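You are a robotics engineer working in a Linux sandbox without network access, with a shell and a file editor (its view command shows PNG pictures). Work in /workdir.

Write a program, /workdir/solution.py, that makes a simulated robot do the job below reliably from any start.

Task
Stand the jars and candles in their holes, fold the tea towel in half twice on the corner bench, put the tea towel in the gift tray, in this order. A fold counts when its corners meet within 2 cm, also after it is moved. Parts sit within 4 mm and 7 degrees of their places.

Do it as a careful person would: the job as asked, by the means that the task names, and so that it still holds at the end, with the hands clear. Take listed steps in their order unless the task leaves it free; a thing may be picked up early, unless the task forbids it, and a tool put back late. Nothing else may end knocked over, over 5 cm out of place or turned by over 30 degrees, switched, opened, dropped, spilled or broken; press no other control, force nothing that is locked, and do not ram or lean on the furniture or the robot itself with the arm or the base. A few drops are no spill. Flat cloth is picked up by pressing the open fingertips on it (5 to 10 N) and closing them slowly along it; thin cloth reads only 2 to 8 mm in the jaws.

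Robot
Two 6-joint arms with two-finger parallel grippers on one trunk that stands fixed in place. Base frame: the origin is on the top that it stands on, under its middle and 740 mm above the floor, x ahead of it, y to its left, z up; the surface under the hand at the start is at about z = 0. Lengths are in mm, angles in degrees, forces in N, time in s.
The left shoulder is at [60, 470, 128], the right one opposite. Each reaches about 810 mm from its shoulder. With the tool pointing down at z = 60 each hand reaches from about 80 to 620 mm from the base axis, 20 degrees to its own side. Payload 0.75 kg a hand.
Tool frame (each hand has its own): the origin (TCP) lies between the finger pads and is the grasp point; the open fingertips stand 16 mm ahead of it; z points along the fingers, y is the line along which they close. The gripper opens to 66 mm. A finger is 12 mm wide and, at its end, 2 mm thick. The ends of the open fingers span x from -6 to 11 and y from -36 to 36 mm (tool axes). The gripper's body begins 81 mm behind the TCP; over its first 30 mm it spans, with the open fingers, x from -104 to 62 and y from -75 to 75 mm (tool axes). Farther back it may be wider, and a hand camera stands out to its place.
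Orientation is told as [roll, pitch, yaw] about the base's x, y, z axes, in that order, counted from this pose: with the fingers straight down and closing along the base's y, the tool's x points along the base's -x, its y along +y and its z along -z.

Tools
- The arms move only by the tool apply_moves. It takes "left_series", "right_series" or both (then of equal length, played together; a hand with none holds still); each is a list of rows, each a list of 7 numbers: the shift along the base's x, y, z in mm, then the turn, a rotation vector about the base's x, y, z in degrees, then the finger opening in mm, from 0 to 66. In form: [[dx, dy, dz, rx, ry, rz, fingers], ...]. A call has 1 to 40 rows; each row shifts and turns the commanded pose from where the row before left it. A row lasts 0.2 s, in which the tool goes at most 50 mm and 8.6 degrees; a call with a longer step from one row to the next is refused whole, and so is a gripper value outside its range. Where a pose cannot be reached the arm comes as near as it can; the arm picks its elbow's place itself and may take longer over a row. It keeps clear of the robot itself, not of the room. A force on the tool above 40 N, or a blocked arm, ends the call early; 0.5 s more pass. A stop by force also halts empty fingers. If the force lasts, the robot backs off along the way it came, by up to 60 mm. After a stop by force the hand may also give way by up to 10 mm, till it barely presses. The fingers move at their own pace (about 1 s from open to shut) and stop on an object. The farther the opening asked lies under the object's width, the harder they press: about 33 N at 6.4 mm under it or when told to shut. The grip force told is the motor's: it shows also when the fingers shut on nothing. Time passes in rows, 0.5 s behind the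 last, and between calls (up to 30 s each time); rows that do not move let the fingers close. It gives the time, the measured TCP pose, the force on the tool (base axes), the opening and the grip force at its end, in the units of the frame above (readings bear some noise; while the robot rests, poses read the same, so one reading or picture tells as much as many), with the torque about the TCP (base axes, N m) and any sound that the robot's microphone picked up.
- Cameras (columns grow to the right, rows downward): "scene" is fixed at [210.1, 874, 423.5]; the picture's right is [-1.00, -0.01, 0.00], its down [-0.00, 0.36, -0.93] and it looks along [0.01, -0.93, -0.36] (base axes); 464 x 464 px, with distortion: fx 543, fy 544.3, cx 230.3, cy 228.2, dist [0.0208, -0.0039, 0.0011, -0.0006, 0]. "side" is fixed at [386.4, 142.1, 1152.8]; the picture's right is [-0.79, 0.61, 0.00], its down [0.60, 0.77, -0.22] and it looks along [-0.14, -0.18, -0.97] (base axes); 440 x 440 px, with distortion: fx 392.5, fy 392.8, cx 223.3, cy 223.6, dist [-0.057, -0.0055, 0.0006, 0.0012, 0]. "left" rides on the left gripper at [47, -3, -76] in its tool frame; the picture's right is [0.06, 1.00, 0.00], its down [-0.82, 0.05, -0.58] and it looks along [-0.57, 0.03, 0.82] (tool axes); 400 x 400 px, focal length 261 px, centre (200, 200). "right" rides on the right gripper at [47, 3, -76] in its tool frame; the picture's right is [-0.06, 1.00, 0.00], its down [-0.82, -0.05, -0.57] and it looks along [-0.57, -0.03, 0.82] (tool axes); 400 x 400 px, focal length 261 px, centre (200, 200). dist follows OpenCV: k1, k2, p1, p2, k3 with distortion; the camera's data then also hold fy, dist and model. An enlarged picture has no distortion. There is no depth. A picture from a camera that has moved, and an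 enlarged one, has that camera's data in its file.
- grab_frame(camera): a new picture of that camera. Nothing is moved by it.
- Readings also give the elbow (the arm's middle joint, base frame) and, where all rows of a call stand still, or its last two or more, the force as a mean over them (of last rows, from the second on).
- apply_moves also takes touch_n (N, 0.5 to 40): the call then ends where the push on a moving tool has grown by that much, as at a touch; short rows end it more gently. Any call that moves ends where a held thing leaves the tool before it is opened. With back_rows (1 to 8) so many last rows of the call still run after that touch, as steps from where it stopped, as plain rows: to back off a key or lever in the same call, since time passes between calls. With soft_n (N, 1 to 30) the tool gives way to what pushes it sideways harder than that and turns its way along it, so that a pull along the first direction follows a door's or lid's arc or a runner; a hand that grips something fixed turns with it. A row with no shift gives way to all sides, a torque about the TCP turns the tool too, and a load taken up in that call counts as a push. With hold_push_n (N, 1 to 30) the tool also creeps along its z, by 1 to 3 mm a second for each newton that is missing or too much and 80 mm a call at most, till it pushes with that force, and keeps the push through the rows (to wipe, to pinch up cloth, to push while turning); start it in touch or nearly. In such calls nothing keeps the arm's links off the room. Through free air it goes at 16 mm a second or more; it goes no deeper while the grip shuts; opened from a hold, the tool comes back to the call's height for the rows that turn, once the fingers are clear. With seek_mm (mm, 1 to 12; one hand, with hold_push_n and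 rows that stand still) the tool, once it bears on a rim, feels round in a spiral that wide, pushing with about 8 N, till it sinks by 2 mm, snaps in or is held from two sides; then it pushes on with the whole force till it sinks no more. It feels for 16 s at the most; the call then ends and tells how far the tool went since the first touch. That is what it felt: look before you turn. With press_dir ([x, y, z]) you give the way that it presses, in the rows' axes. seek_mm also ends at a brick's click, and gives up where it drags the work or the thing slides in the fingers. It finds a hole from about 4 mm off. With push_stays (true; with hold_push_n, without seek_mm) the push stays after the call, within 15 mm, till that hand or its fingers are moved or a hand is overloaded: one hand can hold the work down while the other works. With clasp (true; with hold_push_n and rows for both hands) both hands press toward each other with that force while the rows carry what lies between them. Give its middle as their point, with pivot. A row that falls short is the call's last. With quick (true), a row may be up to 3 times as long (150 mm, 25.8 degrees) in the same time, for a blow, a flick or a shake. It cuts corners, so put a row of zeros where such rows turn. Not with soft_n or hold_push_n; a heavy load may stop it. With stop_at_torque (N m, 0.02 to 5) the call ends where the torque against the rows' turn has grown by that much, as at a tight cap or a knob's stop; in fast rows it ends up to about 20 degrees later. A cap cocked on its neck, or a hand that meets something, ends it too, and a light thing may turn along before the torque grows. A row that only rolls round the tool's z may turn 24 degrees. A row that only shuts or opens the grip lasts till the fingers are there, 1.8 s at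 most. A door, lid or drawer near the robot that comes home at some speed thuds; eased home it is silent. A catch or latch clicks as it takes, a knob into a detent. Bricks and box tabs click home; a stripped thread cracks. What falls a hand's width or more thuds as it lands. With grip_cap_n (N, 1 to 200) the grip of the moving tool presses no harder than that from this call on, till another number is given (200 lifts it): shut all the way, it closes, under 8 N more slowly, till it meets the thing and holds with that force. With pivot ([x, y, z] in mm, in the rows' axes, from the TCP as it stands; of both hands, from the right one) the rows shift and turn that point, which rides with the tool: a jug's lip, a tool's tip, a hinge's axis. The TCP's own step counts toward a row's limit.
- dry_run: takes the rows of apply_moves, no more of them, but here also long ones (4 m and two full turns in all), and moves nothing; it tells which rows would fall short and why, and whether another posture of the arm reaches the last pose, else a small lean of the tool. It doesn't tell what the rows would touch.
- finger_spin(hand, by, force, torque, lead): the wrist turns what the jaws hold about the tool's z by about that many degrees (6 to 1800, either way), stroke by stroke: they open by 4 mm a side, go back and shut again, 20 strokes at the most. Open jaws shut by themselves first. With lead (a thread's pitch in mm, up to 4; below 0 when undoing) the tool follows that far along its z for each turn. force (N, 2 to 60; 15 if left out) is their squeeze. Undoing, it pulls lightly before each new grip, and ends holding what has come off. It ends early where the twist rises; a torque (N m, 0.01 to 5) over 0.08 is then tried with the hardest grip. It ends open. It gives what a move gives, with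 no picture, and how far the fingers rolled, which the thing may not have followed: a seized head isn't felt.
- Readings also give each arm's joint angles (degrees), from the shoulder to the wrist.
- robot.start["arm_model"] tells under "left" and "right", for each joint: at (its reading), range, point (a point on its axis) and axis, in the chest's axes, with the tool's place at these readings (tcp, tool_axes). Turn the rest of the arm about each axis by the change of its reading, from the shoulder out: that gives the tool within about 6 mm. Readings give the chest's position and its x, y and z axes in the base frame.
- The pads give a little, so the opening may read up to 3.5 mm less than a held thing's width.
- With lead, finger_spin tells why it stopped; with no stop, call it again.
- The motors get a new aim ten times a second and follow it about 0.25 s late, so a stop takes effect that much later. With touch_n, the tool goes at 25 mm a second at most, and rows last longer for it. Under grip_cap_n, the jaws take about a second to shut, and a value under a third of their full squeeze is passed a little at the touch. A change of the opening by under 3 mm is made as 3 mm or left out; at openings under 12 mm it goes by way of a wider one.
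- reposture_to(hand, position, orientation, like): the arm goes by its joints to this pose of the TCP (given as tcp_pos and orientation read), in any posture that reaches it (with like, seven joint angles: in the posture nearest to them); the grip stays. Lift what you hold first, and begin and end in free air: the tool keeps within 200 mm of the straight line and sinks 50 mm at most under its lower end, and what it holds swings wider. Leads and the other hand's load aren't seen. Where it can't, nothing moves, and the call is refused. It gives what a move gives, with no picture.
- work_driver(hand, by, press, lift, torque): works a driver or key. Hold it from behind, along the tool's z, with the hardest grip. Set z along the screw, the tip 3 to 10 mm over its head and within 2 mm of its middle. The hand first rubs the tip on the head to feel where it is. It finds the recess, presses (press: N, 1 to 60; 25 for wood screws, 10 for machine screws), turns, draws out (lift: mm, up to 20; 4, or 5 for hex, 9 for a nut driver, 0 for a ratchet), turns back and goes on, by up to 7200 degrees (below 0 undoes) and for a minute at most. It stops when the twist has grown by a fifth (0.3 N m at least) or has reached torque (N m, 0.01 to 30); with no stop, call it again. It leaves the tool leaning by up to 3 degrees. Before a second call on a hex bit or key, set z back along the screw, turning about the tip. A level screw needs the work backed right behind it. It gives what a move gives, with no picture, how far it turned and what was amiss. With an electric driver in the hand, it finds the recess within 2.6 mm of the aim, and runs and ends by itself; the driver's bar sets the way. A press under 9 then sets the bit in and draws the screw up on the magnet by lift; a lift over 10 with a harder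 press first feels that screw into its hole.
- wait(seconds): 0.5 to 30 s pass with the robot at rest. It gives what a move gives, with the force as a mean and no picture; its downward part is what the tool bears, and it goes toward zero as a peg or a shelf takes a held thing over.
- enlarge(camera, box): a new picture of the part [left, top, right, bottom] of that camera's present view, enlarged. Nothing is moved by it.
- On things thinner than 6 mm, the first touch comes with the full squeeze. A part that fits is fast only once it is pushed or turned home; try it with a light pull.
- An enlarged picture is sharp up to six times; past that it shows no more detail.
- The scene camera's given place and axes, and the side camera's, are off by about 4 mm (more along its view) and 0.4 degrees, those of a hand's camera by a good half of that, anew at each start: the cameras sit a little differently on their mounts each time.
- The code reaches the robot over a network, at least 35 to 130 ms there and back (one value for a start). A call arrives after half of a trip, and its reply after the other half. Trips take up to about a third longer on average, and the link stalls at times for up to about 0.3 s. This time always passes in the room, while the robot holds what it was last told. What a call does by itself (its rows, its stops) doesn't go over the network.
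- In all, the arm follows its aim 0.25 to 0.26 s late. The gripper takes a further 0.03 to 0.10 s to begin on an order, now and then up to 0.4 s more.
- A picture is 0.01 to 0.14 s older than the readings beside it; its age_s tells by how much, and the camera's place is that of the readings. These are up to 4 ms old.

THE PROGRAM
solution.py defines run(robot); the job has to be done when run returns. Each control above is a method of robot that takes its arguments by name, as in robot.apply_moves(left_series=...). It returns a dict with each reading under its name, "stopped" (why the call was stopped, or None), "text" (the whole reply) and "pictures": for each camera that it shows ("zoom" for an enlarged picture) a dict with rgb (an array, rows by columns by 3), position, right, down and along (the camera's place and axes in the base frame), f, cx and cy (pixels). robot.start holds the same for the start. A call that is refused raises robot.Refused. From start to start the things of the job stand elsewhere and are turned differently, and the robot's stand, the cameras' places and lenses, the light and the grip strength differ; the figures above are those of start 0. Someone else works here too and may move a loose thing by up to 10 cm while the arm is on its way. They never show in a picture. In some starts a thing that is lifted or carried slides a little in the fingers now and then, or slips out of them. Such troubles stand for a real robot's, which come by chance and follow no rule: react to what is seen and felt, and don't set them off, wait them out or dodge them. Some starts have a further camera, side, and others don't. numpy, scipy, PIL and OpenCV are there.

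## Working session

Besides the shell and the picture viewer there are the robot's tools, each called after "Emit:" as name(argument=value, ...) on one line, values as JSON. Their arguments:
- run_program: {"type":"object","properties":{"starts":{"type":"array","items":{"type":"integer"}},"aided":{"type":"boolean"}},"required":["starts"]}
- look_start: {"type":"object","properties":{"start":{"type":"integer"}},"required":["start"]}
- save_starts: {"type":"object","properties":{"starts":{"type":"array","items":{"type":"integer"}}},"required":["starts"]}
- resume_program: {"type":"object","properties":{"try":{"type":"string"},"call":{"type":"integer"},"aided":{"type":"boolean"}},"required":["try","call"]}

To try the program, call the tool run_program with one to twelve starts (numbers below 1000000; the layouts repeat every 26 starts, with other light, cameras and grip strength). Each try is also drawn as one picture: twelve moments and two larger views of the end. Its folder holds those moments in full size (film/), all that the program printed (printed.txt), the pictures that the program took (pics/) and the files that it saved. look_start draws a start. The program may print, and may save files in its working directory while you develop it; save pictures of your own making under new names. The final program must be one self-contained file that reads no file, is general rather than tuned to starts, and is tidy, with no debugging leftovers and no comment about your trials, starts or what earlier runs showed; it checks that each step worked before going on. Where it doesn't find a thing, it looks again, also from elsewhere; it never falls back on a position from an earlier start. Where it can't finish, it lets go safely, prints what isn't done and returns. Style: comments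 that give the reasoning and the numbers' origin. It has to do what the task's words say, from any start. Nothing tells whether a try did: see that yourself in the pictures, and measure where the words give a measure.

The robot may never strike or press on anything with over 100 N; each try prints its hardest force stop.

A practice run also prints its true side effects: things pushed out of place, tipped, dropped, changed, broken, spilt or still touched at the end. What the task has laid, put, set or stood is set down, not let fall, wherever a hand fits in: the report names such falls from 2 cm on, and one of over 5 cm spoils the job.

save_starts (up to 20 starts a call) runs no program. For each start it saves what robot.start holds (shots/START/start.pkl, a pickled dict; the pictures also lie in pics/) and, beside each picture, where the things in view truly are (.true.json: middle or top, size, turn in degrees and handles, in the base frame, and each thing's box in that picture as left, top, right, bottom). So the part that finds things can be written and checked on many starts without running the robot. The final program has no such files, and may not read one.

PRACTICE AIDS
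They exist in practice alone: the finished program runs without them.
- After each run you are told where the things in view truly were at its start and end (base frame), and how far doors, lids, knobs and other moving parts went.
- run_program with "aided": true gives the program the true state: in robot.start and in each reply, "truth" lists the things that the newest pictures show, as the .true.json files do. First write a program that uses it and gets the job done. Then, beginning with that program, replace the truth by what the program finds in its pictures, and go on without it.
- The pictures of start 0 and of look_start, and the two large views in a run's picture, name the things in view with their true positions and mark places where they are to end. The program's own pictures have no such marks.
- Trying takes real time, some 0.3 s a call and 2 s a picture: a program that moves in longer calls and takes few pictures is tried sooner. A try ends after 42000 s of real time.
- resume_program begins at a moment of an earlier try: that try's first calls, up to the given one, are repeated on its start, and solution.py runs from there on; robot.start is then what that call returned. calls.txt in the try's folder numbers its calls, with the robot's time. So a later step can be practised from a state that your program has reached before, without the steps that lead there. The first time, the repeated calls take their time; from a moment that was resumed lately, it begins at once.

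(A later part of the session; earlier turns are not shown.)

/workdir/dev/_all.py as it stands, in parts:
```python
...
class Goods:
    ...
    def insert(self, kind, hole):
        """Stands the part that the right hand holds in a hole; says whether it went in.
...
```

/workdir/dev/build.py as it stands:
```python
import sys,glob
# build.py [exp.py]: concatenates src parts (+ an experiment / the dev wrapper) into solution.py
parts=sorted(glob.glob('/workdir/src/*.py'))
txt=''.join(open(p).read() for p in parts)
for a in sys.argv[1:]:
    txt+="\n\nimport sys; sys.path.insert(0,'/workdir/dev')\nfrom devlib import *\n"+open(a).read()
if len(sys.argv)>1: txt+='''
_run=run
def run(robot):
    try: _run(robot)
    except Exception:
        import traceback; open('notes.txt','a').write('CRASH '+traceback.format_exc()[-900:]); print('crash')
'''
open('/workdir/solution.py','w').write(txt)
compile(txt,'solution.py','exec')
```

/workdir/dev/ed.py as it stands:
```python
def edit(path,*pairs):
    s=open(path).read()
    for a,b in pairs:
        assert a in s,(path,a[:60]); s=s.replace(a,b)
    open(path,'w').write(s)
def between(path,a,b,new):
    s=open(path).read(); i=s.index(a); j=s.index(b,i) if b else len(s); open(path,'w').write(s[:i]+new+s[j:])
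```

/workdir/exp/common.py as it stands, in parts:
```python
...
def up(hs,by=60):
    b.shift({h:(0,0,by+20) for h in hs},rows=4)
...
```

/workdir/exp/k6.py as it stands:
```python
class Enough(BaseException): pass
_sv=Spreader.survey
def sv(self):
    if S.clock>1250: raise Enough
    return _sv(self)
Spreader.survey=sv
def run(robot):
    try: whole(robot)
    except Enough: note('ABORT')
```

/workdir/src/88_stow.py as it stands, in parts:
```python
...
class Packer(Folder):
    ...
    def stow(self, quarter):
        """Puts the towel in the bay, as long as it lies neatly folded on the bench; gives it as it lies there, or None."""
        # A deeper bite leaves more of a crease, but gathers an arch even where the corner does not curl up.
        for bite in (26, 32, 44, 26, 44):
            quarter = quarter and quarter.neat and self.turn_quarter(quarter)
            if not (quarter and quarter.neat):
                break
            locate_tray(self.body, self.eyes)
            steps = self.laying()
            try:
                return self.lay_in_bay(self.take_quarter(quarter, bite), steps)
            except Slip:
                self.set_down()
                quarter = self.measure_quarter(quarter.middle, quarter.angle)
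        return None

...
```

View /workdir/viz/a.png

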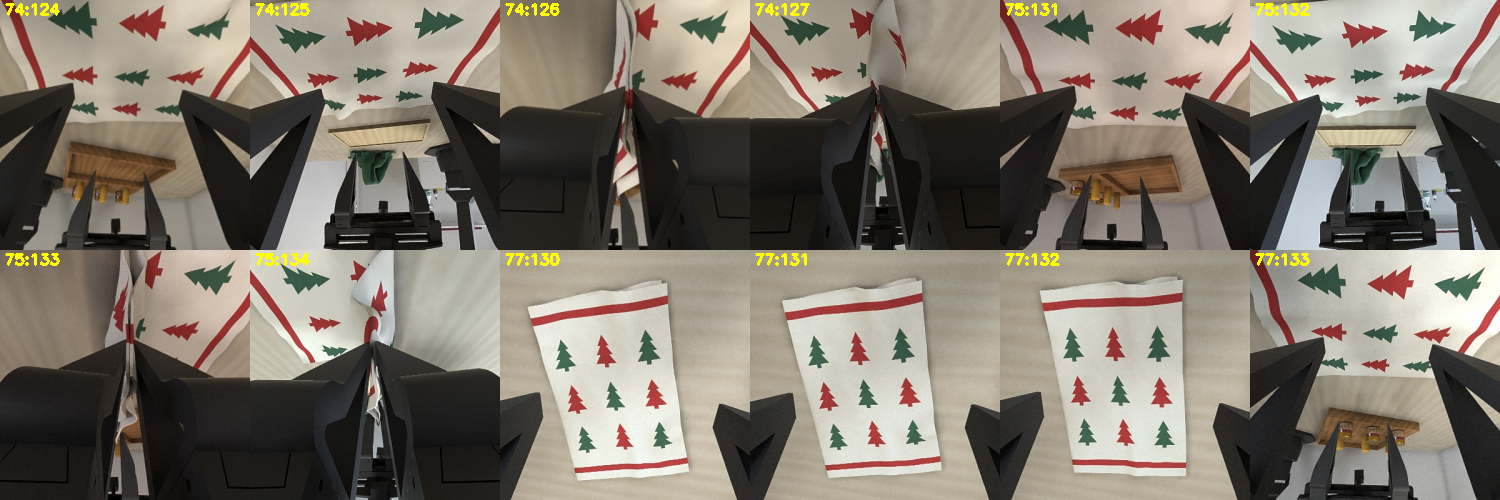

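```bash
cd /workdir && for s in 74:473 75:502 77:507; do n=${s#*:}; s=${s%:*}; echo "== $s"; for k in 20 19 14 13 7 6 3 2 1 0; do grep "^#$((n-k)) " runs/146_start$s/log.txt | grep -v pic| sed 's/apply//; s/_series//g' | cut -c1-230; done; done
```

```text
== 74
#453 t=845.3  right_=5 r [250.1, -81.0, 44.5] [18.0, -28.1, 85.2] F[-3.8, -3.5, 0.0] o2.4 g14.0
#454 t=849.4  left_s=17 l [202.9, 7.3, 85.2] [54.9, -19.2, -106.7] F[0.0, -0.4, 1.9] o65.9 g0.0
#459 t=857.0  left_s=6 l [252.0, 73.7, 37.8] [55.0, -18.9, -106.7] F[1.4, -4.6, -3.4] o65.9 g0.0
#460 t=857.8  left_s=1 l [249.2, 74.2, 35.7] [55.1, -18.8, -106.7] F[1.2, -0.5, 2.7] o52.9 g0.1
#466 t=864.5  left_s=2 l [235.4, 71.7, 18.8] [45.3, -22.1, -103.6] F[0.9, 0.3, 5.8] o2.4 g32.9
#467 t=867.3  left_s=11 right_=11 l [349.4, 76.3, 111.7] [-1.3, -20.5, -83.2] F[-4.3, 4.1, -0.7] o2.4 g32.3 | r [350.0, -82.3, 113.7] [0.8, -30.7, 93.1] F[-5.2, -4.2, -1.3] o2.4 g13.2
#470 t=870.3  left_s=6 right_=6 l [440.7, 84.1, 67.2] [-24.6, -23.4, -72.4] F[-7.3, 4.7, 0.2] o2.4 g32.9 | r [441.1, -78.6, 69.6] [25.2, -31.1, 80.3] F[-6.8, -5.0, -0.1] o2.4 g12.8
#471 t=872.1  left_s=6 right_=6 l [455.4, 83.5, 27.0] [-37.3, -23.3, -66.2] F[-5.4, 3.7, 3.0] o2.4 g33.1 | r [456.0, -77.3, 25.2] [38.3, -29.1, 73.1] F[-6.3, -3.1, 1.2] o2.4 g13.0
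#472 t=873.1  left_s=2 right_=2 l [446.4, 84.8, 30.6] [-36.9, -23.0, -65.6] F[9.0, -5.9, -2.4] o20.5 g0.1 | r [447.2, -78.5, 27.6] [38.3, -28.7, 73.0] F[9.7, 5.5, -2.2] o20.5 g0.0
#473 t=876.0  left_s=11 right_=11 l [488.1, 84.9, 102.6] [-36.0, -24.1, -66.6] F[-6.4, 3.9, -2.3] o20.5 g0.1 | r [488.8, -78.4, 85.5] [37.8, -28.5, 73.0] F[-8.4, -4.2, 0.2] o20.5 g0.1
== 75
#482 t=930.1  right_=4 r [252.1, -70.6, 43.9] [16.1, -28.5, 84.2] F[-1.4, -0.6, -0.2] o2.5 g10.4
#483 t=934.1  left_s=17 l [216.4, 22.0, 84.3] [54.6, -15.7, -105.9] F[0.7, -1.5, 3.1] o65.9 g0.0
#488 t=941.9  left_s=6 l [263.6, 89.2, 37.1] [55.6, -15.2, -105.1] F[-0.4, -5.3, -3.4] o65.9 g0.1
#489 t=943.3  left_s=1 l [262.4, 89.3, 34.8] [55.5, -15.4, -104.9] F[-0.3, 2.3, 1.0] o52.9 g0.1
#495 t=949.6  left_s=2 l [248.8, 87.2, 16.6] [45.8, -18.6, -102.1] F[2.2, 0.3, 4.7] o2.2 g23.8
#496 t=952.5  left_s=11 right_=11 l [351.0, 82.7, 113.2] [-3.2, -21.7, -84.9] F[-4.2, 4.7, -1.0] o2.2 g23.8 | r [347.3, -73.1, 114.3] [-0.9, -31.6, 92.7] F[-4.6, -3.3, -0.5] o2.5 g10.6
#499 t=955.6  left_s=6 right_=6 l [442.4, 88.7, 75.3] [-26.4, -26.0, -74.5] F[-8.1, 3.8, -1.0] o2.2 g23.7 | r [437.5, -75.4, 70.1] [24.2, -31.5, 79.4] F[-5.6, -3.3, -0.1] o2.5 g10.1
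#500 t=957.5  left_s=6 right_=6 l [457.1, 90.2, 37.5] [-39.2, -26.4, -68.4] F[-8.7, 4.0, 3.3] o2.2 g24.0 | r [451.5, -74.6, 25.4] [36.9, -29.7, 72.7] F[-6.7, -4.0, 0.8] o2.5 g10.1
#501 t=958.5  left_s=2 right_=2 l [448.2, 92.9, 35.7] [-39.4, -25.9, -67.3] F[8.7, -4.2, -1.8] o20.2 g0.1 | r [442.7, -75.1, 28.7] [37.4, -29.2, 72.2] F[8.5, 4.8, -2.5] o20.5 g0.1
#502 t=961.4  left_s=11 right_=11 l [487.2, 90.4, 101.3] [-38.5, -26.7, -69.5] F[-5.1, 3.1, -1.3] o20.2 g0.1 | r [481.5, -76.4, 83.8] [36.7, -29.1, 72.3] F[-2.1, -1.2, -2.2] o20.5 g0.0
== 77
#487 t=867.2  right_=5 r [235.7, -32.3, 50.9] [18.5, -30.5, 83.2] F[-1.3, -0.3, -0.2] o2.5 g10.7
#488 t=871.3  left_s=17 l [188.8, 46.8, 87.5] [59.2, -12.9, -107.6] F[0.7, -1.7, 2.2] o66.0 g0.0
#493 t=879.0  left_s=6 l [235.7, 114.6, 45.5] [59.6, -13.1, -108.8] F[-0.1, -5.8, -2.9] o65.9 g0.0
#494 t=880.0  left_s=1 l [231.2, 114.7, 41.6] [59.8, -12.9, -108.9] F[0.8, -1.2, 2.2] o52.9 g0.0
#500 t=887.2  left_s=2 l [220.3, 113.7, 25.0] [50.0, -16.6, -106.3] F[2.5, 4.4, 8.7] o2.5 g22.6
#501 t=890.1  left_s=11 right_=11 l [319.4, 130.1, 102.2] [0.0, -18.1, -89.0] F[-5.0, 3.9, -1.5] o2.3 g22.9 | r [334.0, -29.0, 120.0] [1.6, -34.5, 91.8] F[-4.1, -5.1, -0.5] o2.5 g9.8
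#504 t=893.1  left_s=6 right_=6 l [407.0, 139.5, 66.4] [-23.1, -23.4, -78.5] F[-6.4, 2.9, -0.2] o2.3 g22.9 | r [425.6, -24.1, 72.2] [26.5, -33.7, 78.7] F[-7.4, -4.7, 0.3] o2.5 g10.4
#505 t=894.7  left_s=5 right_=5 l [420.3, 140.3, 27.4] [-35.7, -25.2, -71.8] F[-7.1, 4.8, 3.9] o2.3 g22.8 | r [439.8, -23.5, 30.9] [39.2, -31.8, 71.6] F[-8.6, -6.6, 3.0] o2.5 g9.4
#506 t=895.8  left_s=2 right_=2 l [410.6, 140.9, 27.4] [-35.7, -24.7, -71.8] F[8.5, -4.2, -1.2] o20.4 g0.0 | r [432.6, -23.6, 33.1] [39.2, -31.1, 71.6] F[10.3, 7.4, 0.8] o20.5 g0.1
#507 t=898.6  left_s=11 right_=11 l [452.1, 143.4, 87.5] [-35.1, -24.8, -71.7] F[2.9, -1.0, -2.9] o20.3 g0.0 | r [470.0, -24.6, 91.6] [41.2, -35.9, 67.8] F[11.7, 8.1, -0.8] o20.5 g0.0
```

```bash
cd /workdir && cat > /tmp/e1.py <<'EOF'
import sys; sys.path.insert(0,'/workdir/dev')
from ed import *
edit('/workdir/src/88_stow.py',
("        # A deeper bite leaves more of a crease, but gathers an arch even where the corner does not curl up.\n        for bite in (26, 32, 44, 26, 44):",
 "        # A deeper bite gathers an arch even where the corner does not curl up, but draws the upper crease in.\n        for bite in (26, 29, 32, 26, 38):"))
EOF
python3 /tmp/e1.py; python3 dev/build.py exp/base.py exp/k6.py && python3 -c "
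import sys; sys.path.insert(0,'/workdir'); import solution" && echo ok
```

```text
ok
```

Emit:
run_program(starts=[79,80,81,82,83,84,85,86], aided=true)

```text
start 79: the program ran to its end; ended at 923 s after 503 calls; force stops 0; side effects: none; picture: runs/148_start79/film.png
truly, at the start (base frame, mm): gift tray middle [327.0, -310.0, 12.0], turned 66.0 degrees; jam jar middle [305.0, 277.0, 33.0], turned 35.0 degrees; jam jar middle [393.0, 274.0, 33.0], turned -91.0 degrees; jam jar middle [467.0, 272.0, 33.0], turned -91.0 degrees; beeswax candle middle [318.0, 208.0, 41.0], turned -91.0 degrees; beeswax candle middle [392.0, 206.0, 41.0], turned -91.0 degrees; beeswax candle middle [433.0, 204.0, 41.0], turned 0.0 degrees; tea towel middle [436.0, -23.0, 23.0], its own corners [[453.0, 91.0, 2.0], [379.0, -39.0, 2.0], [410.0, -142.0, 1.0], [511.0, 25.0, 1.0]], 23% lying open; corner bench top [350.0, -72.0, 0.0], turned -90.0 degrees; gift tray top [379.0, -333.0, 6.0], turned 66.0 degrees; plywood goods board middle [393.0, 242.0, 5.0], turned -91.0 degrees; green t-shirt middle [429.0, 460.0, 35.0], its own corners (two of the hem, then the upper outer ends) [[331.0, 438.0, 2.0], [421.0, 425.0, 1.0], [500.0, 389.0, 1.0], [394.0, 558.0, 1.0]], the middle of its top edge [526.0, 499.0, 8.0], 22% lying open
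truly, at the end (base frame, mm): gift tray middle [322.0, -320.0, 12.0], turned 66.0 degrees; jam jar middle [180.0, -340.0, 33.0], turned -56.0 degrees; jam jar middle [241.0, -202.0, 33.0], turned -177.0 degrees; jam jar middle [211.0, -271.0, 33.0], turned 175.0 degrees; beeswax candle middle [235.0, -364.0, 41.0], turned 171.0 degrees; beeswax candle middle [266.0, -296.0, 41.0], turned 129.0 degrees; beeswax candle middle [296.0, -226.0, 41.0], turned -117.0 degrees; tea towel middle [374.0, -339.0, 10.0], its own corners [[277.0, -397.0, 7.0], [274.0, -395.0, 9.0], [279.0, -395.0, 11.0], [281.0, -402.0, 11.0]], 27% lying open; corner bench top [350.0, -72.0, 0.0], turned -90.0 degrees; gift tray top [374.0, -343.0, 6.0], turned 66.0 degrees; plywood goods board middle [393.0, 242.0, 5.0], turned -91.0 degrees; green t-shirt middle [429.0, 460.0, 35.0], its own corners (two of the hem, then the upper outer ends) [[331.0, 438.0, 2.0], [421.0, 425.0, 1.0], [500.0, 389.0, 1.0], [394.0, 558.0, 1.0]], the middle of its top edge [526.0, 499.0, 8.0], 22% lying open

start 80: the program ran to its end; ended at 1262 s after 697 calls; force stops 0; side effects: none; picture: runs/148_start80/film.png
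truly, at the start (base frame, mm): gift tray middle [317.0, -305.0, 12.0], turned -74.0 degrees; jam jar middle [256.0, 394.0, 33.0], turned -90.0 degrees; jam jar middle [330.0, 394.0, 33.0], turned -90.0 degrees; jam jar middle [404.0, 394.0, 33.0], turned -90.0 degrees; beeswax candle middle [256.0, 326.0, 41.0], turned -90.0 degrees; beeswax candle middle [352.0, 326.0, 41.0], turned -94.0 degrees; beeswax candle middle [404.0, 326.0, 41.0], turned -90.0 degrees; tea towel middle [339.0, 25.0, 21.0], its own corners [[338.0, 143.0, 2.0], [279.0, 7.0, 2.0], [370.0, -80.0, 1.0], [404.0, 107.0, 1.0]], 23% lying open; corner bench top [300.0, 28.0, 0.0], turned -90.0 degrees; gift tray top [262.0, -320.0, 6.0], turned -74.0 degrees; plywood goods board middle [330.0, 362.0, 5.0], turned -90.0 degrees; green t-shirt middle [378.0, 560.0, 35.0], its own corners (two of the hem, then the upper outer ends) [[281.0, 539.0, 2.0], [371.0, 525.0, 1.0], [450.0, 489.0, 1.0], [344.0, 658.0, 1.0]], the middle of its top edge [476.0, 599.0, 8.0], 22% lying open
truly, at the end (base frame, mm): gift tray middle [318.0, -301.0, 12.0], turned -76.0 degrees; jam jar middle [456.0, -343.0, 33.0], turned 112.0 degrees; jam jar middle [418.0, -198.0, 33.0], turned 134.0 degrees; jam jar middle [437.0, -270.0, 33.0], turned 97.0 degrees; beeswax candle middle [360.0, -212.0, 41.0], turned 173.0 degrees; beeswax candle middle [379.0, -285.0, 41.0], turned 153.0 degrees; beeswax candle middle [397.0, -358.0, 41.0], turned 174.0 degrees; tea towel middle [262.0, -304.0, 10.0], its own corners [[212.0, -404.0, 7.0], [212.0, -407.0, 10.0], [214.0, -405.0, 12.0], [223.0, -407.0, 12.0]], 26% lying open; corner bench top [300.0, 28.0, 0.0], turned -90.0 degrees; gift tray top [263.0, -315.0, 6.0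], turned -76.0 degrees; plywood goods board middle [330.0, 362.0, 5.0], turned -90.0 degrees; green t-shirt middle [378.0, 560.0, 35.0], its own corners (two of the hem, then the upper outer ends) [[281.0, 539.0, 2.0], [371.0, 525.0, 1.0], [450.0, 489.0, 1.0], [344.0, 658.0, 1.0]], the middle of its top edge [476.0, 599.0, 8.0], 22% lying open

start 81: the program ran to its end; ended at 1273 s after 668 calls; force stops 0; side effects: none; picture: runs/148_start81/film.png
truly, at the start (base frame, mm): gift tray middle [389.0, -252.0, 12.0], turned -177.0 degrees; jam jar middle [246.0, 367.0, 33.0], turned -112.0 degrees; jam jar middle [315.0, 356.0, 33.0], turned -85.0 degrees; jam jar middle [380.0, 349.0, 33.0], turned 136.0 degrees; beeswax candle middle [409.0, 283.0, 41.0], turned -6.0 degrees; beeswax candle middle [296.0, 307.0, 41.0], turned 82.0 degrees; beeswax candle middle [365.0, 292.0, 41.0], turned 23.0 degrees; tea towel middle [388.0, -16.0, 22.0], its own corners [[412.0, 101.0, 2.0], [337.0, -28.0, 1.0], [403.0, -121.0, 7.0], [478.0, 27.0, 1.0]], 24% lying open; corner bench top [300.0, -22.0, 0.0], turned -90.0 degrees; gift tray top [386.0, -195.0, 6.0], turned -177.0 degrees; plywood goods board middle [318.0, 325.0, 5.0], turned -85.0 degrees; green t-shirt middle [378.0, 510.0, 35.0], its own corners (two of the hem, then the upper outer ends) [[281.0, 489.0, 2.0], [371.0, 475.0, 1.0], [450.0, 439.0, 1.0], [344.0, 608.0, 1.0]], the middle of its top edge [476.0, 549.0, 8.0], 22% lying open
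truly, at the end (base frame, mm): gift tray middle [354.0, -354.0, 12.0], turned -175.0 degrees; jam jar middle [439.0, -469.0, 33.0], turned -167.0 degrees; jam jar middle [290.0, -482.0, 33.0], turned -163.0 degrees; jam jar middle [364.0, -476.0, 33.0], turned -35.0 degrees; beeswax candle middle [434.0, -409.0, 41.0], turned -67.0 degrees; beeswax candle middle [284.0, -422.0, 41.0], turned 31.0 degrees; beeswax candle middle [360.0, -416.0, 41.0], turned -32.0 degrees; tea towel middle [336.0, 54.0, 12.0], its own corners [[220.0, -115.0, 17.0], [322.0, 11.0, 48.0], [473.0, 102.0, 8.0], [251.0, 71.0, 1.0]], 37% lying open; corner bench top [300.0, -22.0, 0.0], turned -90.0 degrees; gift tray top [349.0, -297.0, 6.0], turned -175.0 degrees; plywood goods board middle [318.0, 325.0, 5.0], turned -85.0 degrees; green t-shirt middle [378.0, 510.0, 35.0], its own corners (two of the hem, then the upper outer ends) [[281.0, 489.0, 2.0], [371.0, 475.0, 1.0], [450.0, 439.0, 1.0], [344.0, 608.0, 1.0]], the middle of its top edge [476.0, 549.0, 8.0], 22% lying open

start 82: the program ran to its end; ended at 870 s after 500 calls; force stops 0; side effects: none; picture: runs/148_start82/film.png
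truly, at the start (base frame, mm): gift tray middle [346.0, -276.0, 12.0], turned -30.0 degrees; jam jar middle [306.0, 314.0, 33.0], turned -88.0 degrees; jam jar middle [380.0, 317.0, 33.0], turned -88.0 degrees; jam jar middle [470.0, 308.0, 33.0], turned 18.0 degrees; beeswax candle middle [325.0, 258.0, 41.0], turned -3.0 degrees; beeswax candle middle [382.0, 249.0, 41.0], turned -88.0 degrees; beeswax candle middle [386.0, 195.0, 35.0], turned 107.0 degrees; tea towel middle [403.0, -7.0, 23.0], its own corners [[418.0, 100.0, 2.0], [356.0, -30.0, 1.0], [433.0, -119.0, 1.0], [487.0, 58.0, 1.0]], 24% lying open; corner bench top [350.0, -72.0, 0.0], turned -90.0 degrees; gift tray top [317.0, -325.0, 6.0], turned -30.0 degrees; plywood goods board middle [381.0, 285.0, 5.0], turned -88.0 degrees
truly, at the end (base frame, mm): gift tray middle [354.0, -281.0, 12.0], turned -33.0 degrees; jam jar middle [421.0, -179.0, 33.0], turned 156.0 degrees; jam jar middle [484.0, -220.0, 33.0], turned 163.0 degrees; jam jar middle [358.0, -138.0, 33.0], turned -80.0 degrees; beeswax candle middle [325.0, -188.0, 41.0], turned -92.0 degrees; beeswax candle middle [388.0, -229.0, 41.0], turned -170.0 degrees; beeswax candle middle [450.0, -271.0, 41.0], turned 15.0 degrees; tea towel middle [335.0, -326.0, 10.0], its own corners [[300.0, -217.0, 7.0], [295.0, -214.0, 11.0], [313.0, -219.0, 13.0], [290.0, -231.0, 11.0]], 27% lying open; corner bench top [350.0, -72.0, 0.0], turned -90.0 degrees; gift tray top [322.0, -329.0, 6.0], turned -33.0 degrees; plywood goods board middle [381.0, 285.0, 5.0], turned -88.0 degrees; green t-shirt middle [429.0, 460.0, 35.0], its own corners (two of the hem, then the upper outer ends) [[331.0, 438.0, 2.0], [421.0, 425.0, 1.0], [500.0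, 389.0, 1.0], [394.0, 558.0, 1.0]], the middle of its top edge [526.0, 499.0, 8.0], 22% lying open

start 83: the program ran to its end; ended at 909 s after 510 calls; force stops 0; side effects: none; picture: runs/148_start83/film.png
truly, at the start (base frame, mm): gift tray middle [332.0, -246.0, 12.0], turned 50.0 degrees; jam jar middle [248.0, 337.0, 33.0], turned -123.0 degrees; jam jar middle [350.0, 320.0, 33.0], turned 88.0 degrees; jam jar middle [422.0, 322.0, 33.0], turned -49.0 degrees; beeswax candle middle [256.0, 276.0, 41.0], turned -90.0 degrees; beeswax candle middle [337.0, 268.0, 41.0], turned 77.0 degrees; beeswax candle middle [423.0, 258.0, 41.0], turned 64.0 degrees; tea towel middle [371.0, -17.0, 23.0], its own corners [[382.0, 89.0, 2.0], [315.0, -38.0, 1.0], [377.0, -139.0, 25.0], [457.0, 47.0, 1.0]], 22% lying open; corner bench top [300.0, -22.0, 0.0], turned -90.0 degrees; gift tray top [376.0, -283.0, 6.0], turned 50.0 degrees; plywood goods board middle [330.0, 312.0, 5.0], turned -90.0 degrees; green t-shirt middle [379.0, 510.0, 35.0], its own corners (two of the hem, then the upper outer ends) [[281.0, 488.0, 2.0], [371.0, 475.0, 1.0], [450.0, 439.0, 1.0], [344.0, 608.0, 1.0]], the middle of its top edge [476.0, 549.0, 8.0], 22% lying open
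truly, at the end (base frame, mm): gift tray middle [321.0, -265.0, 12.0], turned 50.0 degrees; jam jar middle [180.0, -244.0, 33.0], turned 154.0 degrees; jam jar middle [277.0, -129.0, 33.0], turned 39.0 degrees; jam jar middle [228.0, -187.0, 33.0], turned -135.0 degrees; beeswax candle middle [226.0, -282.0, 41.0], turned 158.0 degrees; beeswax candle middle [323.0, -168.0, 41.0], turned -55.0 degrees; beeswax candle middle [274.0, -225.0, 41.0], turned -66.0 degrees; tea towel middle [361.0, -291.0, 10.0], its own corners [[252.0, -316.0, 7.0], [251.0, -319.0, 9.0], [251.0, -313.0, 12.0], [257.0, -323.0, 13.0]], 27% lying open; corner bench top [300.0, -22.0, 0.0], turned -90.0 degrees; gift tray top [365.0, -302.0, 6.0], turned 50.0 degrees; plywood goods board middle [330.0, 312.0, 5.0], turned -90.0 degrees; green t-shirt middle [379.0, 510.0, 35.0], its own corners (two of the hem, then the upper outer ends) [[281.0, 488.0, 2.0], [371.0, 475.0, 1.0], [450.0, 439.0, 1.0], [344.0, 608.0, 1.0]], the middle of its top edge [476.0, 549.0, 8.0], 22% lying open

start 84: the program ran to its end; ended at 945 s after 544 calls; force stops 0; side effects: none; picture: runs/148_start84/film.png
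truly, at the start (base frame, mm): gift tray middle [379.0, -396.0, 12.0], turned -59.0 degrees; jam jar middle [305.0, 254.0, 33.0], turned 93.0 degrees; jam jar middle [442.0, 213.0, 33.0], turned 79.0 degrees; jam jar middle [467.0, 306.0, 33.0], turned -73.0 degrees; beeswax candle middle [336.0, 207.0, 41.0], turned -10.0 degrees; beeswax candle middle [387.0, 246.0, 41.0], turned 18.0 degrees; beeswax candle middle [513.0, 203.0, 35.0], turned -1.0 degrees; tea towel middle [399.0, -33.0, 23.0], its own corners [[426.0, 79.0, 2.0], [348.0, -48.0, 1.0], [391.0, -160.0, 1.0], [483.0, 32.0, 1.0]], 22% lying open; corner bench top [350.0, -72.0, 0.0], turned -90.0 degrees; gift tray top [331.0, -425.0, 6.0], turned -59.0 degrees; plywood goods board middle [380.0, 262.0, 5.0], turned -90.0 degrees; green t-shirt middle [429.0, 460.0, 35.0], its own corners (two of the hem, then the upper outer ends) [[331.0, 438.0, 2.0], [421.0, 425.0, 1.0], [500.0, 389.0, 1.0], [394.0, 558.0, 1.0]], the middle of its top edge [526.0, 499.0, 8.0], 22% lying open
truly, at the end (base frame, mm): gift tray middle [373.0, -395.0, 12.0], turned -59.0 degrees; jam jar middle [439.0, -268.0, 33.0], turned 8.0 degrees; jam jar middle [517.0, -397.0, 33.0], turned -66.0 degrees; jam jar middle [477.0, -332.0, 33.0], turned 138.0 degrees; beeswax candle middle [426.0, -364.0, 41.0], turned -125.0 degrees; beeswax candle middle [466.0, -427.0, 41.0], turned -98.0 degrees; beeswax candle middle [387.0, -300.0, 41.0], turned -97.0 degrees; tea towel middle [325.0, -424.0, 10.0], its own corners [[319.0, -538.0, 7.0], [326.0, -539.0, 11.0], [313.0, -534.0, 10.0], [326.0, -533.0, 12.0]], 27% lying open; corner bench top [350.0, -72.0, 0.0], turned -90.0 degrees; gift tray top [325.0, -425.0, 6.0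], turned -59.0 degrees; plywood goods board middle [380.0, 262.0, 5.0], turned -90.0 degrees; green t-shirt middle [429.0, 460.0, 35.0], its own corners (two of the hem, then the upper outer ends) [[331.0, 438.0, 2.0], [421.0, 425.0, 1.0], [500.0, 389.0, 1.0], [394.0, 558.0, 1.0]], the middle of its top edge [526.0, 499.0, 8.0], 22% lying open

start 85: the program ran to its end; ended at 778 s after 456 calls; force stops 0; side effects: none; picture: runs/148_start85/film.png
truly, at the start (base frame, mm): gift tray middle [410.0, -368.0, 12.0], turned -85.0 degrees; jam jar middle [321.0, 388.0, 33.0], turned -86.0 degrees; jam jar middle [395.0, 393.0, 33.0], turned -86.0 degrees; jam jar middle [456.0, 390.0, 33.0], turned 130.0 degrees; beeswax candle middle [326.0, 320.0, 41.0], turned -86.0 degrees; beeswax candle middle [392.0, 311.0, 41.0], turned -76.0 degrees; beeswax candle middle [473.0, 330.0, 41.0], turned -86.0 degrees; tea towel middle [447.0, 113.0, 21.0], its own corners [[483.0, 220.0, 1.0], [398.0, 104.0, 1.0], [431.0, -8.0, 1.0], [537.0, 188.0, 2.0]], 19% lying open; corner bench top [350.0, 28.0, 0.0], turned -90.0 degrees; gift tray top [353.0, -373.0, 6.0], turned -85.0 degrees; plywood goods board middle [397.0, 361.0, 5.0], turned -86.0 degrees
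truly, at the end (base frame, mm): gift tray middle [412.0, -366.0, 12.0], turned -84.0 degrees; jam jar middle [534.0, -354.0, 33.0], turned 147.0 degrees; jam jar middle [526.0, -279.0, 33.0], turned 149.0 degrees; jam jar middle [542.0, -429.0, 33.0], turned -7.0 degrees; beeswax candle middle [481.0, -435.0, 41.0], turned 167.0 degrees; beeswax candle middle [474.0, -361.0, 41.0], turned 170.0 degrees; beeswax candle middle [467.0, -286.0, 41.0], turned 157.0 degrees; tea towel middle [352.0, -375.0, 10.0], its own corners [[300.0, -475.0, 7.0], [299.0, -476.0, 9.0], [294.0, -470.0, 11.0], [303.0, -474.0, 12.0]], 26% lying open; corner bench top [350.0, 28.0, 0.0], turned -90.0 degrees; gift tray top [356.0, -372.0, 6.0], turned -84.0 degrees; plywood goods board middle [397.0, 361.0, 5.0], turned -86.0 degrees; green t-shirt middle [428.0, 560.0, 35.0], its own corners (two of the hem, then the upper outer ends) [[331.0, 539.0, 2.0], [421.0, 525.0, 1.0], [500.0, 489.0, 1.0], [394.0, 658.0, 1.0]], the middle of its top edge [526.0, 599.0, 8.0], 22% lying open

start 86: the program ran to its end; ended at 773 s after 452 calls; force stops 0; side effects: none; picture: runs/148_start86/film.png
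truly, at the start (base frame, mm): gift tray middle [347.0, -313.0, 12.0], turned -115.0 degrees; jam jar middle [333.0, 283.0, 33.0], turned 133.0 degrees; jam jar middle [399.0, 300.0, 33.0], turned 72.0 degrees; jam jar middle [453.0, 287.0, 33.0], turned -94.0 degrees; beeswax candle middle [323.0, 224.0, 41.0], turned 0.0 degrees; beeswax candle middle [390.0, 210.0, 41.0], turned -2.0 degrees; beeswax candle middle [473.0, 209.0, 41.0], turned 144.0 degrees; tea towel middle [447.0, -21.0, 21.0], its own corners [[468.0, 96.0, 1.0], [390.0, -26.0, 1.0], [424.0, -153.0, 1.0], [524.0, 47.0, 1.0]], 25% lying open; corner bench top [350.0, -72.0, 0.0], turned -90.0 degrees; gift tray top [295.0, -288.0, 6.0], turned -115.0 degrees; plywood goods board middle [378.0, 259.0, 5.0], turned -94.0 degrees; green t-shirt middle [429.0, 460.0, 35.0], its own corners (two of the hem, then the upper outer ends) [[331.0, 438.0, 2.0], [421.0, 425.0, 1.0], [500.0, 389.0, 1.0], [394.0, 558.0, 1.0]], the middle of its top edge [526.0, 499.0, 8.0], 22% lying open
truly, at the end (base frame, mm): gift tray middle [340.0, -321.0, 12.0], turned -115.0 degrees; jam jar middle [418.0, -441.0, 33.0], turned 57.0 degrees; jam jar middle [451.0, -373.0, 33.0], turned -60.0 degrees; jam jar middle [482.0, -306.0, 33.0], turned 129.0 degrees; beeswax candle middle [364.0, -415.0, 41.0], turned -109.0 degrees; beeswax candle middle [428.0, -280.0, 41.0], turned -97.0 degrees; beeswax candle middle [396.0, -348.0, 41.0], turned 27.0 degrees; tea towel middle [282.0, -290.0, 10.0], its own corners [[180.0, -344.0, 7.0], [182.0, -349.0, 10.0], [183.0, -332.0, 11.0], [186.0, -344.0, 11.0]], 26% lying open; corner bench top [350.0, -72.0, 0.0], turned -90.0 degrees; gift tray top [288.0, -297.0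, 6.0], turned -115.0 degrees; plywood goods board middle [378.0, 259.0, 5.0], turned -94.0 degrees; green t-shirt middle [429.0, 460.0, 35.0], its own corners (two of the hem, then the upper outer ends) [[331.0, 438.0, 2.0], [421.0, 425.0, 1.0], [500.0, 389.0, 1.0], [394.0, 558.0, 1.0]], the middle of its top edge [526.0, 499.0, 8.0], 22% lying open
```

```bash
cd /workdir; for s in 79 80 82 83 84 85 86; do echo "== $s"; grep -v "stand_up\|wick_up\|inspect\|sight\|LOOK\|FLAT" runs/148_start$s/notes.txt | sed -n '/PARTS DONE/,$p' | sed 's/ open .*//; s/(\(-\?[0-9]*,-\?[0-9]*,-\?[0-9]*\)) (\(-\?[0-9]*,-\?[0-9]*,-\?[0-9]*\)) (\(-\?[0-9]*,-\?[0-9]*,-\?[0-9]*\)) (\(-\?[0-9]*,-\?[0-9]*,-\?[0-9]*\)) gaps/gaps/' | cut -c1-125; done
```

```text
== 79
#302 t450 PARTS DONE
#313 t478 pull_apart Cloth [C-1(548,34,0)L130..C-1(372,53,0)L87] -> True
#328 t521 hang_out [C1(497,88,0)L93,C-1(515,-85,0)L380] -> True
#343 t559 hang_out [C-1(200,79,0)L160,C1(204,-159,0)L157] -> True
#354 t584 open_ear right Layer(204,-14,0)a2.3n6s-0.7 -> True
#369 t626 hang_out [C-1(190,98,0)L245,C1(202,-141,0)L168] -> True
#382 t648 stretch {l:(224,105,0), r:(466,-127,0)} 24.5 -> None
#400 t692 fold_across {l:Layer(204,-2,0)a-2.3n15s-4.0, r:Layer(208,-5,0)a-2.3n12s-3.3} -> (305,-20,0)
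#402 t697 HALF [112] Half(298,-14,0)a-1 n9 miss12 off-3.5 c199/198 gaps [5, 6, 275, 272, 269, 278]
#410 t740 HALF [113] Half(347,22,0)a-88 n9 miss9 off-2.0 c194/198 gaps [4, 4, 263, 262, 259, 267]
#418 t756 HALF [114] Half(356,13,0)a-93 n9 miss8 off-1.5 c195/196 gaps [5, 4, 265, 265, 261, 269]
#448 t806 fold_over Half(356,13,0)a-93 n9 miss8 off-1.5 c195/196 5 -> None
#450 t812 QUARTER [119] ('(417,15,0)', -5, 142, 202, 0.93) gaps [5, 3, 14, 15, 11, 18]
#456 t829 REACH left  row 3: the arm is stretched; short by 17.0 mm and 0.0 degrees)
#458 t838 QUARTER [120] ('(412,15,0)', -82, 140, 203, 0.95) gaps [6, 2, 13, 16, 11, 18]
#483 t878 take_quarter Quarter 26 -> Scoop
#490 t900 QUARTER [123] ('(467,-405,0)', -26, 141, 204, 0.92) gaps [4, 7, 8, 5, 4, 10]
#502 t920 QUARTER [126] ('(382,-339,0)', -25, 141, 204, 0.91) gaps [4, 7, 7, 5, 4, 10]
#503 t923 END
== 80
#419 t631 PARTS DONE
#430 t658 pull_apart Cloth [C-1(417,113,0)L84..C1(430,33,0)L84] -> True
#445 t698 hang_out [C1(490,132,0)L153,C-1(489,-49,0)L137] -> True
#460 t736 hang_out [C-1(217,146,0)L314,C1(198,-87,0)L334] -> True
#471 t761 open_ear right Layer(215,23,0)a0.5n8s-1.4 -> True
#486 t801 hang_out [C-1(213,143,0)L229,C1(213,-94,0)L236] -> True
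#499 t823 stretch {l:(220,111,0), r:(483,-98,0)} 22.2 -> None
#517 t866 fold_across {l:Layer(205,3,0)a2.2n13s-3.2, r:Layer(205,3,0)a2.6n15s-3.2} -> (305,20,0)
#519 t871 HALF [145] Half(302,21,0)a-0 n9 miss17 off10.8 c198/197 gaps [24, 12, 273, 273, 285, 261]
#534 t913 hang_out [C-1(202,139,0)L199,C1(204,-96,0)L195] -> True
#549 t951 hang_out [C-1(224,149,0)L226,C1(216,-87,0)L315] -> True
#562 t974 stretch {l:(218,112,0), r:(489,-97,0)} 14.2 -> None
#580 t1016 fold_across {l:Layer(205,6,0)a2.7n13s-3.5, r:Layer(201,9,0)a2.6n14s-3.1} -> (305,20,0)
#582 t1021 HALF [164] Half(300,21,0)a-1 n9 miss10 off-3.0 c200/198 gaps [7, 4, 274, 274, 270, 278]
#590 t1050 HALF [165] Half(345,52,0)a-81 n5 miss41 off-2.2 c196/197 gaps [6, 3, 269, 268, 267, 271]
#598 t1065 HALF [166] Half(343,53,0)a-81 n8 miss20 off-2.0 c198/192 gaps [6, 4, 269, 267, 266, 271]
#606 t1080 HALF [167] Half(342,56,0)a-86 n8 miss17 off-1.8 c198/192 gaps [6, 4, 270, 268, 267, 271]
#636 t1128 fold_over Half(342,56,0)a-86 n8 miss17 off-1.8 c198/192 5 -> None
#638 t1132 QUARTER [172] ('(406,63,0)', 4, 140, 205, 0.94) gaps [3, 4, 8, 4, 6, 8]
#646 t1153 QUARTER [173] ('(400,45,0)', -77, 136, 205, 0.95) gaps [3, 4, 8, 7, 9, 7]
#671 t1196 take_quarter Quarter 26 -> Scoop
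#678 t1218 QUARTER [176] ('(386,-371,0)', 192, 142, 201, 0.94) gaps [4, 9, 12, 3, 5, 11]
#696 t1258 QUARTER [180] ('(261,-299,0)', 190, 141, 201, 0.94) gaps [4, 9, 12, 3, 5, 11]
#697 t1262 END
== 82
#302 t436 PARTS DONE
#313 t465 pull_apart Cloth [C-1(486,75,0)L72..C-1(339,71,0)L73] -> True
#328 t506 hang_out [C1(496,117,0)L179,C-1(461,-112,0)L274] -> True
#343 t543 hang_out [C-1(209,140,0)L320,C1(198,-94,0)L334] -> True
#354 t568 open_ear right Layer(210,4,0)a3.1n12s-1.6 -> True
#369 t607 hang_out [C-1(192,125,0)L325,C1(215,-116,0)L153] -> True
#381 t627 stretch {l:(218,120,0), r:(423,-106,0)} 19.9 -> None
#399 t668 fold_across {l:Layer(208,4,0)a1.1n8s-3.3, r:Layer(217,1,0)a1.8n11s-4.2} -> (305,20,0)
#401 t672 HALF [112] Half(296,26,0)a-2 n9 miss8 off-3.0 c198/197 gaps [4, 6, 274, 270, 270, 274]
#409 t698 HALF [113] Half(353,50,0)a-83 n8 miss9 off0.2 c194/198 gaps [3, 6, 246, 245, 244, 247]
#439 t745 fold_over Half(353,50,0)a-83 n8 miss9 off0.2 c194/198 5 -> None
#441 t751 QUARTER [118] ('(412,60,0)', 8, 144, 200, 0.93) gaps [4, 24, 25, 8, 8, 26]
#449 t771 QUARTER [119] ('(403,47,0)', -78, 143, 200, 0.94) gaps [4, 21, 26, 10, 12, 24]
#474 t810 take_quarter Quarter 26 -> Scoop
#481 t834 QUARTER [122] ('(393,-418,0)', 237, 143, 206, 0.91) gaps [7, 27, 18, 19, 14, 17]
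#499 t868 QUARTER [126] ('(336,-326,0)', 232, 142, 204, 0.92) gaps [7, 26, 17, 18, 14, 17]
#500 t870 END
== 83
#296 t433 PARTS DONE
#307 t460 pull_apart Cloth [C-1(457,62,0)L78..C-1(491,42,0)L116] -> True
#319 t489 widen [C1(494,122,0)L148,C-1(500,-1,0)L379] -> True
#334 t530 hang_out [C1(494,132,0)L149,C-1(530,-89,0)L387] -> True
#349 t568 hang_out [C-1(212,127,0)L311,C1(207,-106,0)L318] -> True
#361 t593 open_ear right Layer(206,37,0)a-2.7n13s-0.8 -> True
#376 t633 hang_out [C-1(207,153,0)L249,C1(197,-80,0)L261] -> True
#389 t656 stretch {l:(220,129,0), r:(472,-96,0)} 22.0 -> None
#407 t699 fold_across {l:Layer(208,16,0)a-0.6n13s-2.8, r:Layer(210,16,0)a-0.5n13s-2.5} -> (305,20,0)
#409 t705 HALF [116] Half(297,21,0)a-1 n9 miss10 off-3.5 c199/196 gaps [4, 3, 275, 274, 274, 275]
#417 t734 HALF [117] Half(347,48,0)a-80 n9 miss6 off-2.0 c196/194 gaps [3, 3, 264, 264, 263, 265]
#425 t749 HALF [118] Half(338,55,0)a-87 n9 miss8 off-1.5 c196/194 gaps [3, 3, 266, 268, 266, 268]
#455 t798 fold_over Half(338,55,0)a-87 n9 miss8 off-1.5 c196/194 5 -> None
#457 t802 QUARTER [123] ('(401,66,0)', 0, 137, 199, 0.95) gaps [3, 9, 11, 4, 4, 13]
#465 t822 QUARTER [124] ('(392,50,0)', -82, 136, 201, 0.96) gaps [3, 5, 9, 5, 5, 9]
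#491 t864 take_quarter Quarter 26 -> Scoop
#498 t886 QUARTER [127] ('(452,-408,0)', -41, 139, 203, 0.94) gaps [3, 11, 10, 7, 5, 8]
#509 t906 QUARTER [130] ('(362,-290,0)', -41, 140, 203, 0.94) gaps [3, 11, 10, 6, 5, 8]
#510 t909 END
== 84
#379 t581 PARTS DONE
#390 t610 pull_apart Cloth [C1(380,-144,0)L63..C-1(349,48,0)L78] -> True
#405 t649 hang_out [C1(497,103,0)L89,C-1(494,-63,0)L235] -> True
#419 t674 stretch {l:(217,90,0), r:(477,-124,0)} 23.2 -> None
#437 t719 fold_across {l:Layer(193,-16,0)a1.0n12s-2.5, r:Layer(193,-17,0)a1.3n15s-2.8} -> (305,-10,0)
#439 t724 HALF [127] Half(304,-6,0)a-1 n9 miss8 off-1.0 c200/196 gaps [8, 4, 273, 274, 275, 272]
#447 t755 HALF [128] Half(342,21,0)a-92 n9 miss8 off-1.0 c198/198 gaps [7, 6, 267, 269, 268, 268]
#456 t773 SLIP ['fold_again', 'fold_over', 'sweep'] 66.0 0.0
#458 t776 set_down -> None
#460 t780 HALF [131] Half(340,19,0)a-92 n9 miss5 off-0.2 c197/194 gaps [6, 6, 267, 268, 268, 267]
#490 t831 fold_over Half(340,19,0)a-92 n9 miss5 off-0.2 c197/194 8 -> None
#492 t837 QUARTER [136] ('(401,24,0)', -4, 139, 203, 0.95) gaps [4, 13, 13, 7, 5, 12]
#500 t857 QUARTER [137] ('(403,19,0)', -81, 140, 202, 0.96) gaps [3, 13, 11, 4, 5, 11]
#525 t899 take_quarter Quarter 26 -> Scoop
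#532 t920 QUARTER [140] ('(357,-401,0)', 211, 142, 206, 0.92) gaps [8, 13, 9, 13, 7, 6]
#543 t942 QUARTER [143] ('(328,-417,0)', 212, 142, 207, 0.91) gaps [8, 13, 9, 13, 7, 6]
#544 t945 END
== 85
#282 t414 PARTS DONE
#293 t440 pull_apart Cloth [C1(420,2,0)L73..C-1(398,188,0)L84] -> True
#308 t481 hang_out [C1(498,140,0)L83,C-1(516,-22,0)L387] -> True
#320 t503 stretch {l:(217,128,0), r:(478,-94,0)} 22.5 -> None
#334 t527 stretch {l:(212,133,0), r:(486,-95,0)} 9.5 -> None
#352 t569 fold_across {l:Layer(196,23,0)a-0.0n13s-3.6, r:Layer(199,19,0)a0.8n15s-3.0} -> (305,20,0)
#354 t574 HALF [101] Half(300,22,0)a-1 n9 miss9 off-2.5 c198/196 gaps [4, 4, 274, 273, 273, 274]
#362 t604 HALF [102] Half(344,42,0)a-81 n9 miss8 off-2.0 c196/196 gaps [5, 6, 263, 264, 261, 265]
#370 t620 HALF [103] Half(341,55,0)a-81 n9 miss7 off-1.5 c196/194 gaps [5, 5, 262, 263, 260, 265]
#378 t634 HALF [104] Half(345,55,0)a-85 n9 miss7 off-2.0 c196/194 gaps [4, 5, 264, 264, 262, 266]
#409 t684 fold_over Half(345,55,0)a-85 n9 miss7 off-2.0 c196/194 5 -> None
#411 t688 QUARTER [109] ('(401,62,0)', 0, 136, 200, 0.97) gaps [3, 4, 8, 4, 7, 6]
#419 t709 QUARTER [110] ('(398,40,0)', -81, 138, 203, 0.94) gaps [3, 3, 6, 3, 6, 3]
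#444 t748 take_quarter Quarter 26 -> Scoop
#451 t769 QUARTER [113] ('(352,-373,0)', 186, 141, 205, 0.94) gaps [2, 9, 5, 8, 8, 5]
#455 t774 QUARTER [115] ('(352,-373,0)', 186, 141, 205, 0.94) gaps [2, 9, 5, 8, 8, 5]
#456 t778 END
== 86
#291 t423 PARTS DONE
#302 t449 pull_apart Cloth [C1(414,-135,0)L69..C-1(544,-67,0)L143] -> True
#317 t492 hang_out [C1(491,116,0)L76,C-1(513,-63,0)L384] -> True
#330 t514 stretch {l:(199,102,0), r:(461,-111,0)} 22.2 -> None
#348 t555 fold_across {l:Layer(181,-7,0)a1.6n13s-2.6, r:Layer(181,-8,0)a1.8n15s-2.4} -> (305,4,0)
#350 t561 HALF [100] Half(302,9,0)a-1 n9 miss9 off-4.0 c198/196 gaps [9, 2, 273, 272, 271, 274]
#358 t592 HALF [101] Half(333,23,0)a-86 n9 miss9 off-3.0 c196/198 gaps [7, 3, 274, 271, 273, 272]
#366 t608 HALF [102] Half(351,15,0)a-93 n9 miss11 off-2.2 c197/200 gaps [7, 3, 273, 271, 271, 273]
#397 t658 fold_over Half(351,15,0)a-93 n9 miss11 off-2.2 c197/200 5 -> None
#399 t663 QUARTER [107] ('(412,15,0)', -3, 139, 206, 0.94) gaps [4, 4, 11, 7, 10, 8]
#405 t680 REACH left  row 3: the arm is stretched; short by 17.0 mm and 0.0 degrees)
#407 t689 QUARTER [108] ('(400,7,0)', -77, 139, 206, 0.95) gaps [4, 5, 13, 9, 12, 10]
#433 t731 take_quarter Quarter 26 -> Scoop
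#440 t752 QUARTER [111] ('(369,-319,0)', 154, 143, 213, 0.9) gaps [6, 12, 7, 17, 12, 6]
#451 t770 QUARTER [114] ('(289,-284,0)', 153, 143, 212, 0.9) gaps [6, 12, 7, 17, 13, 6]
#452 t773 END
```

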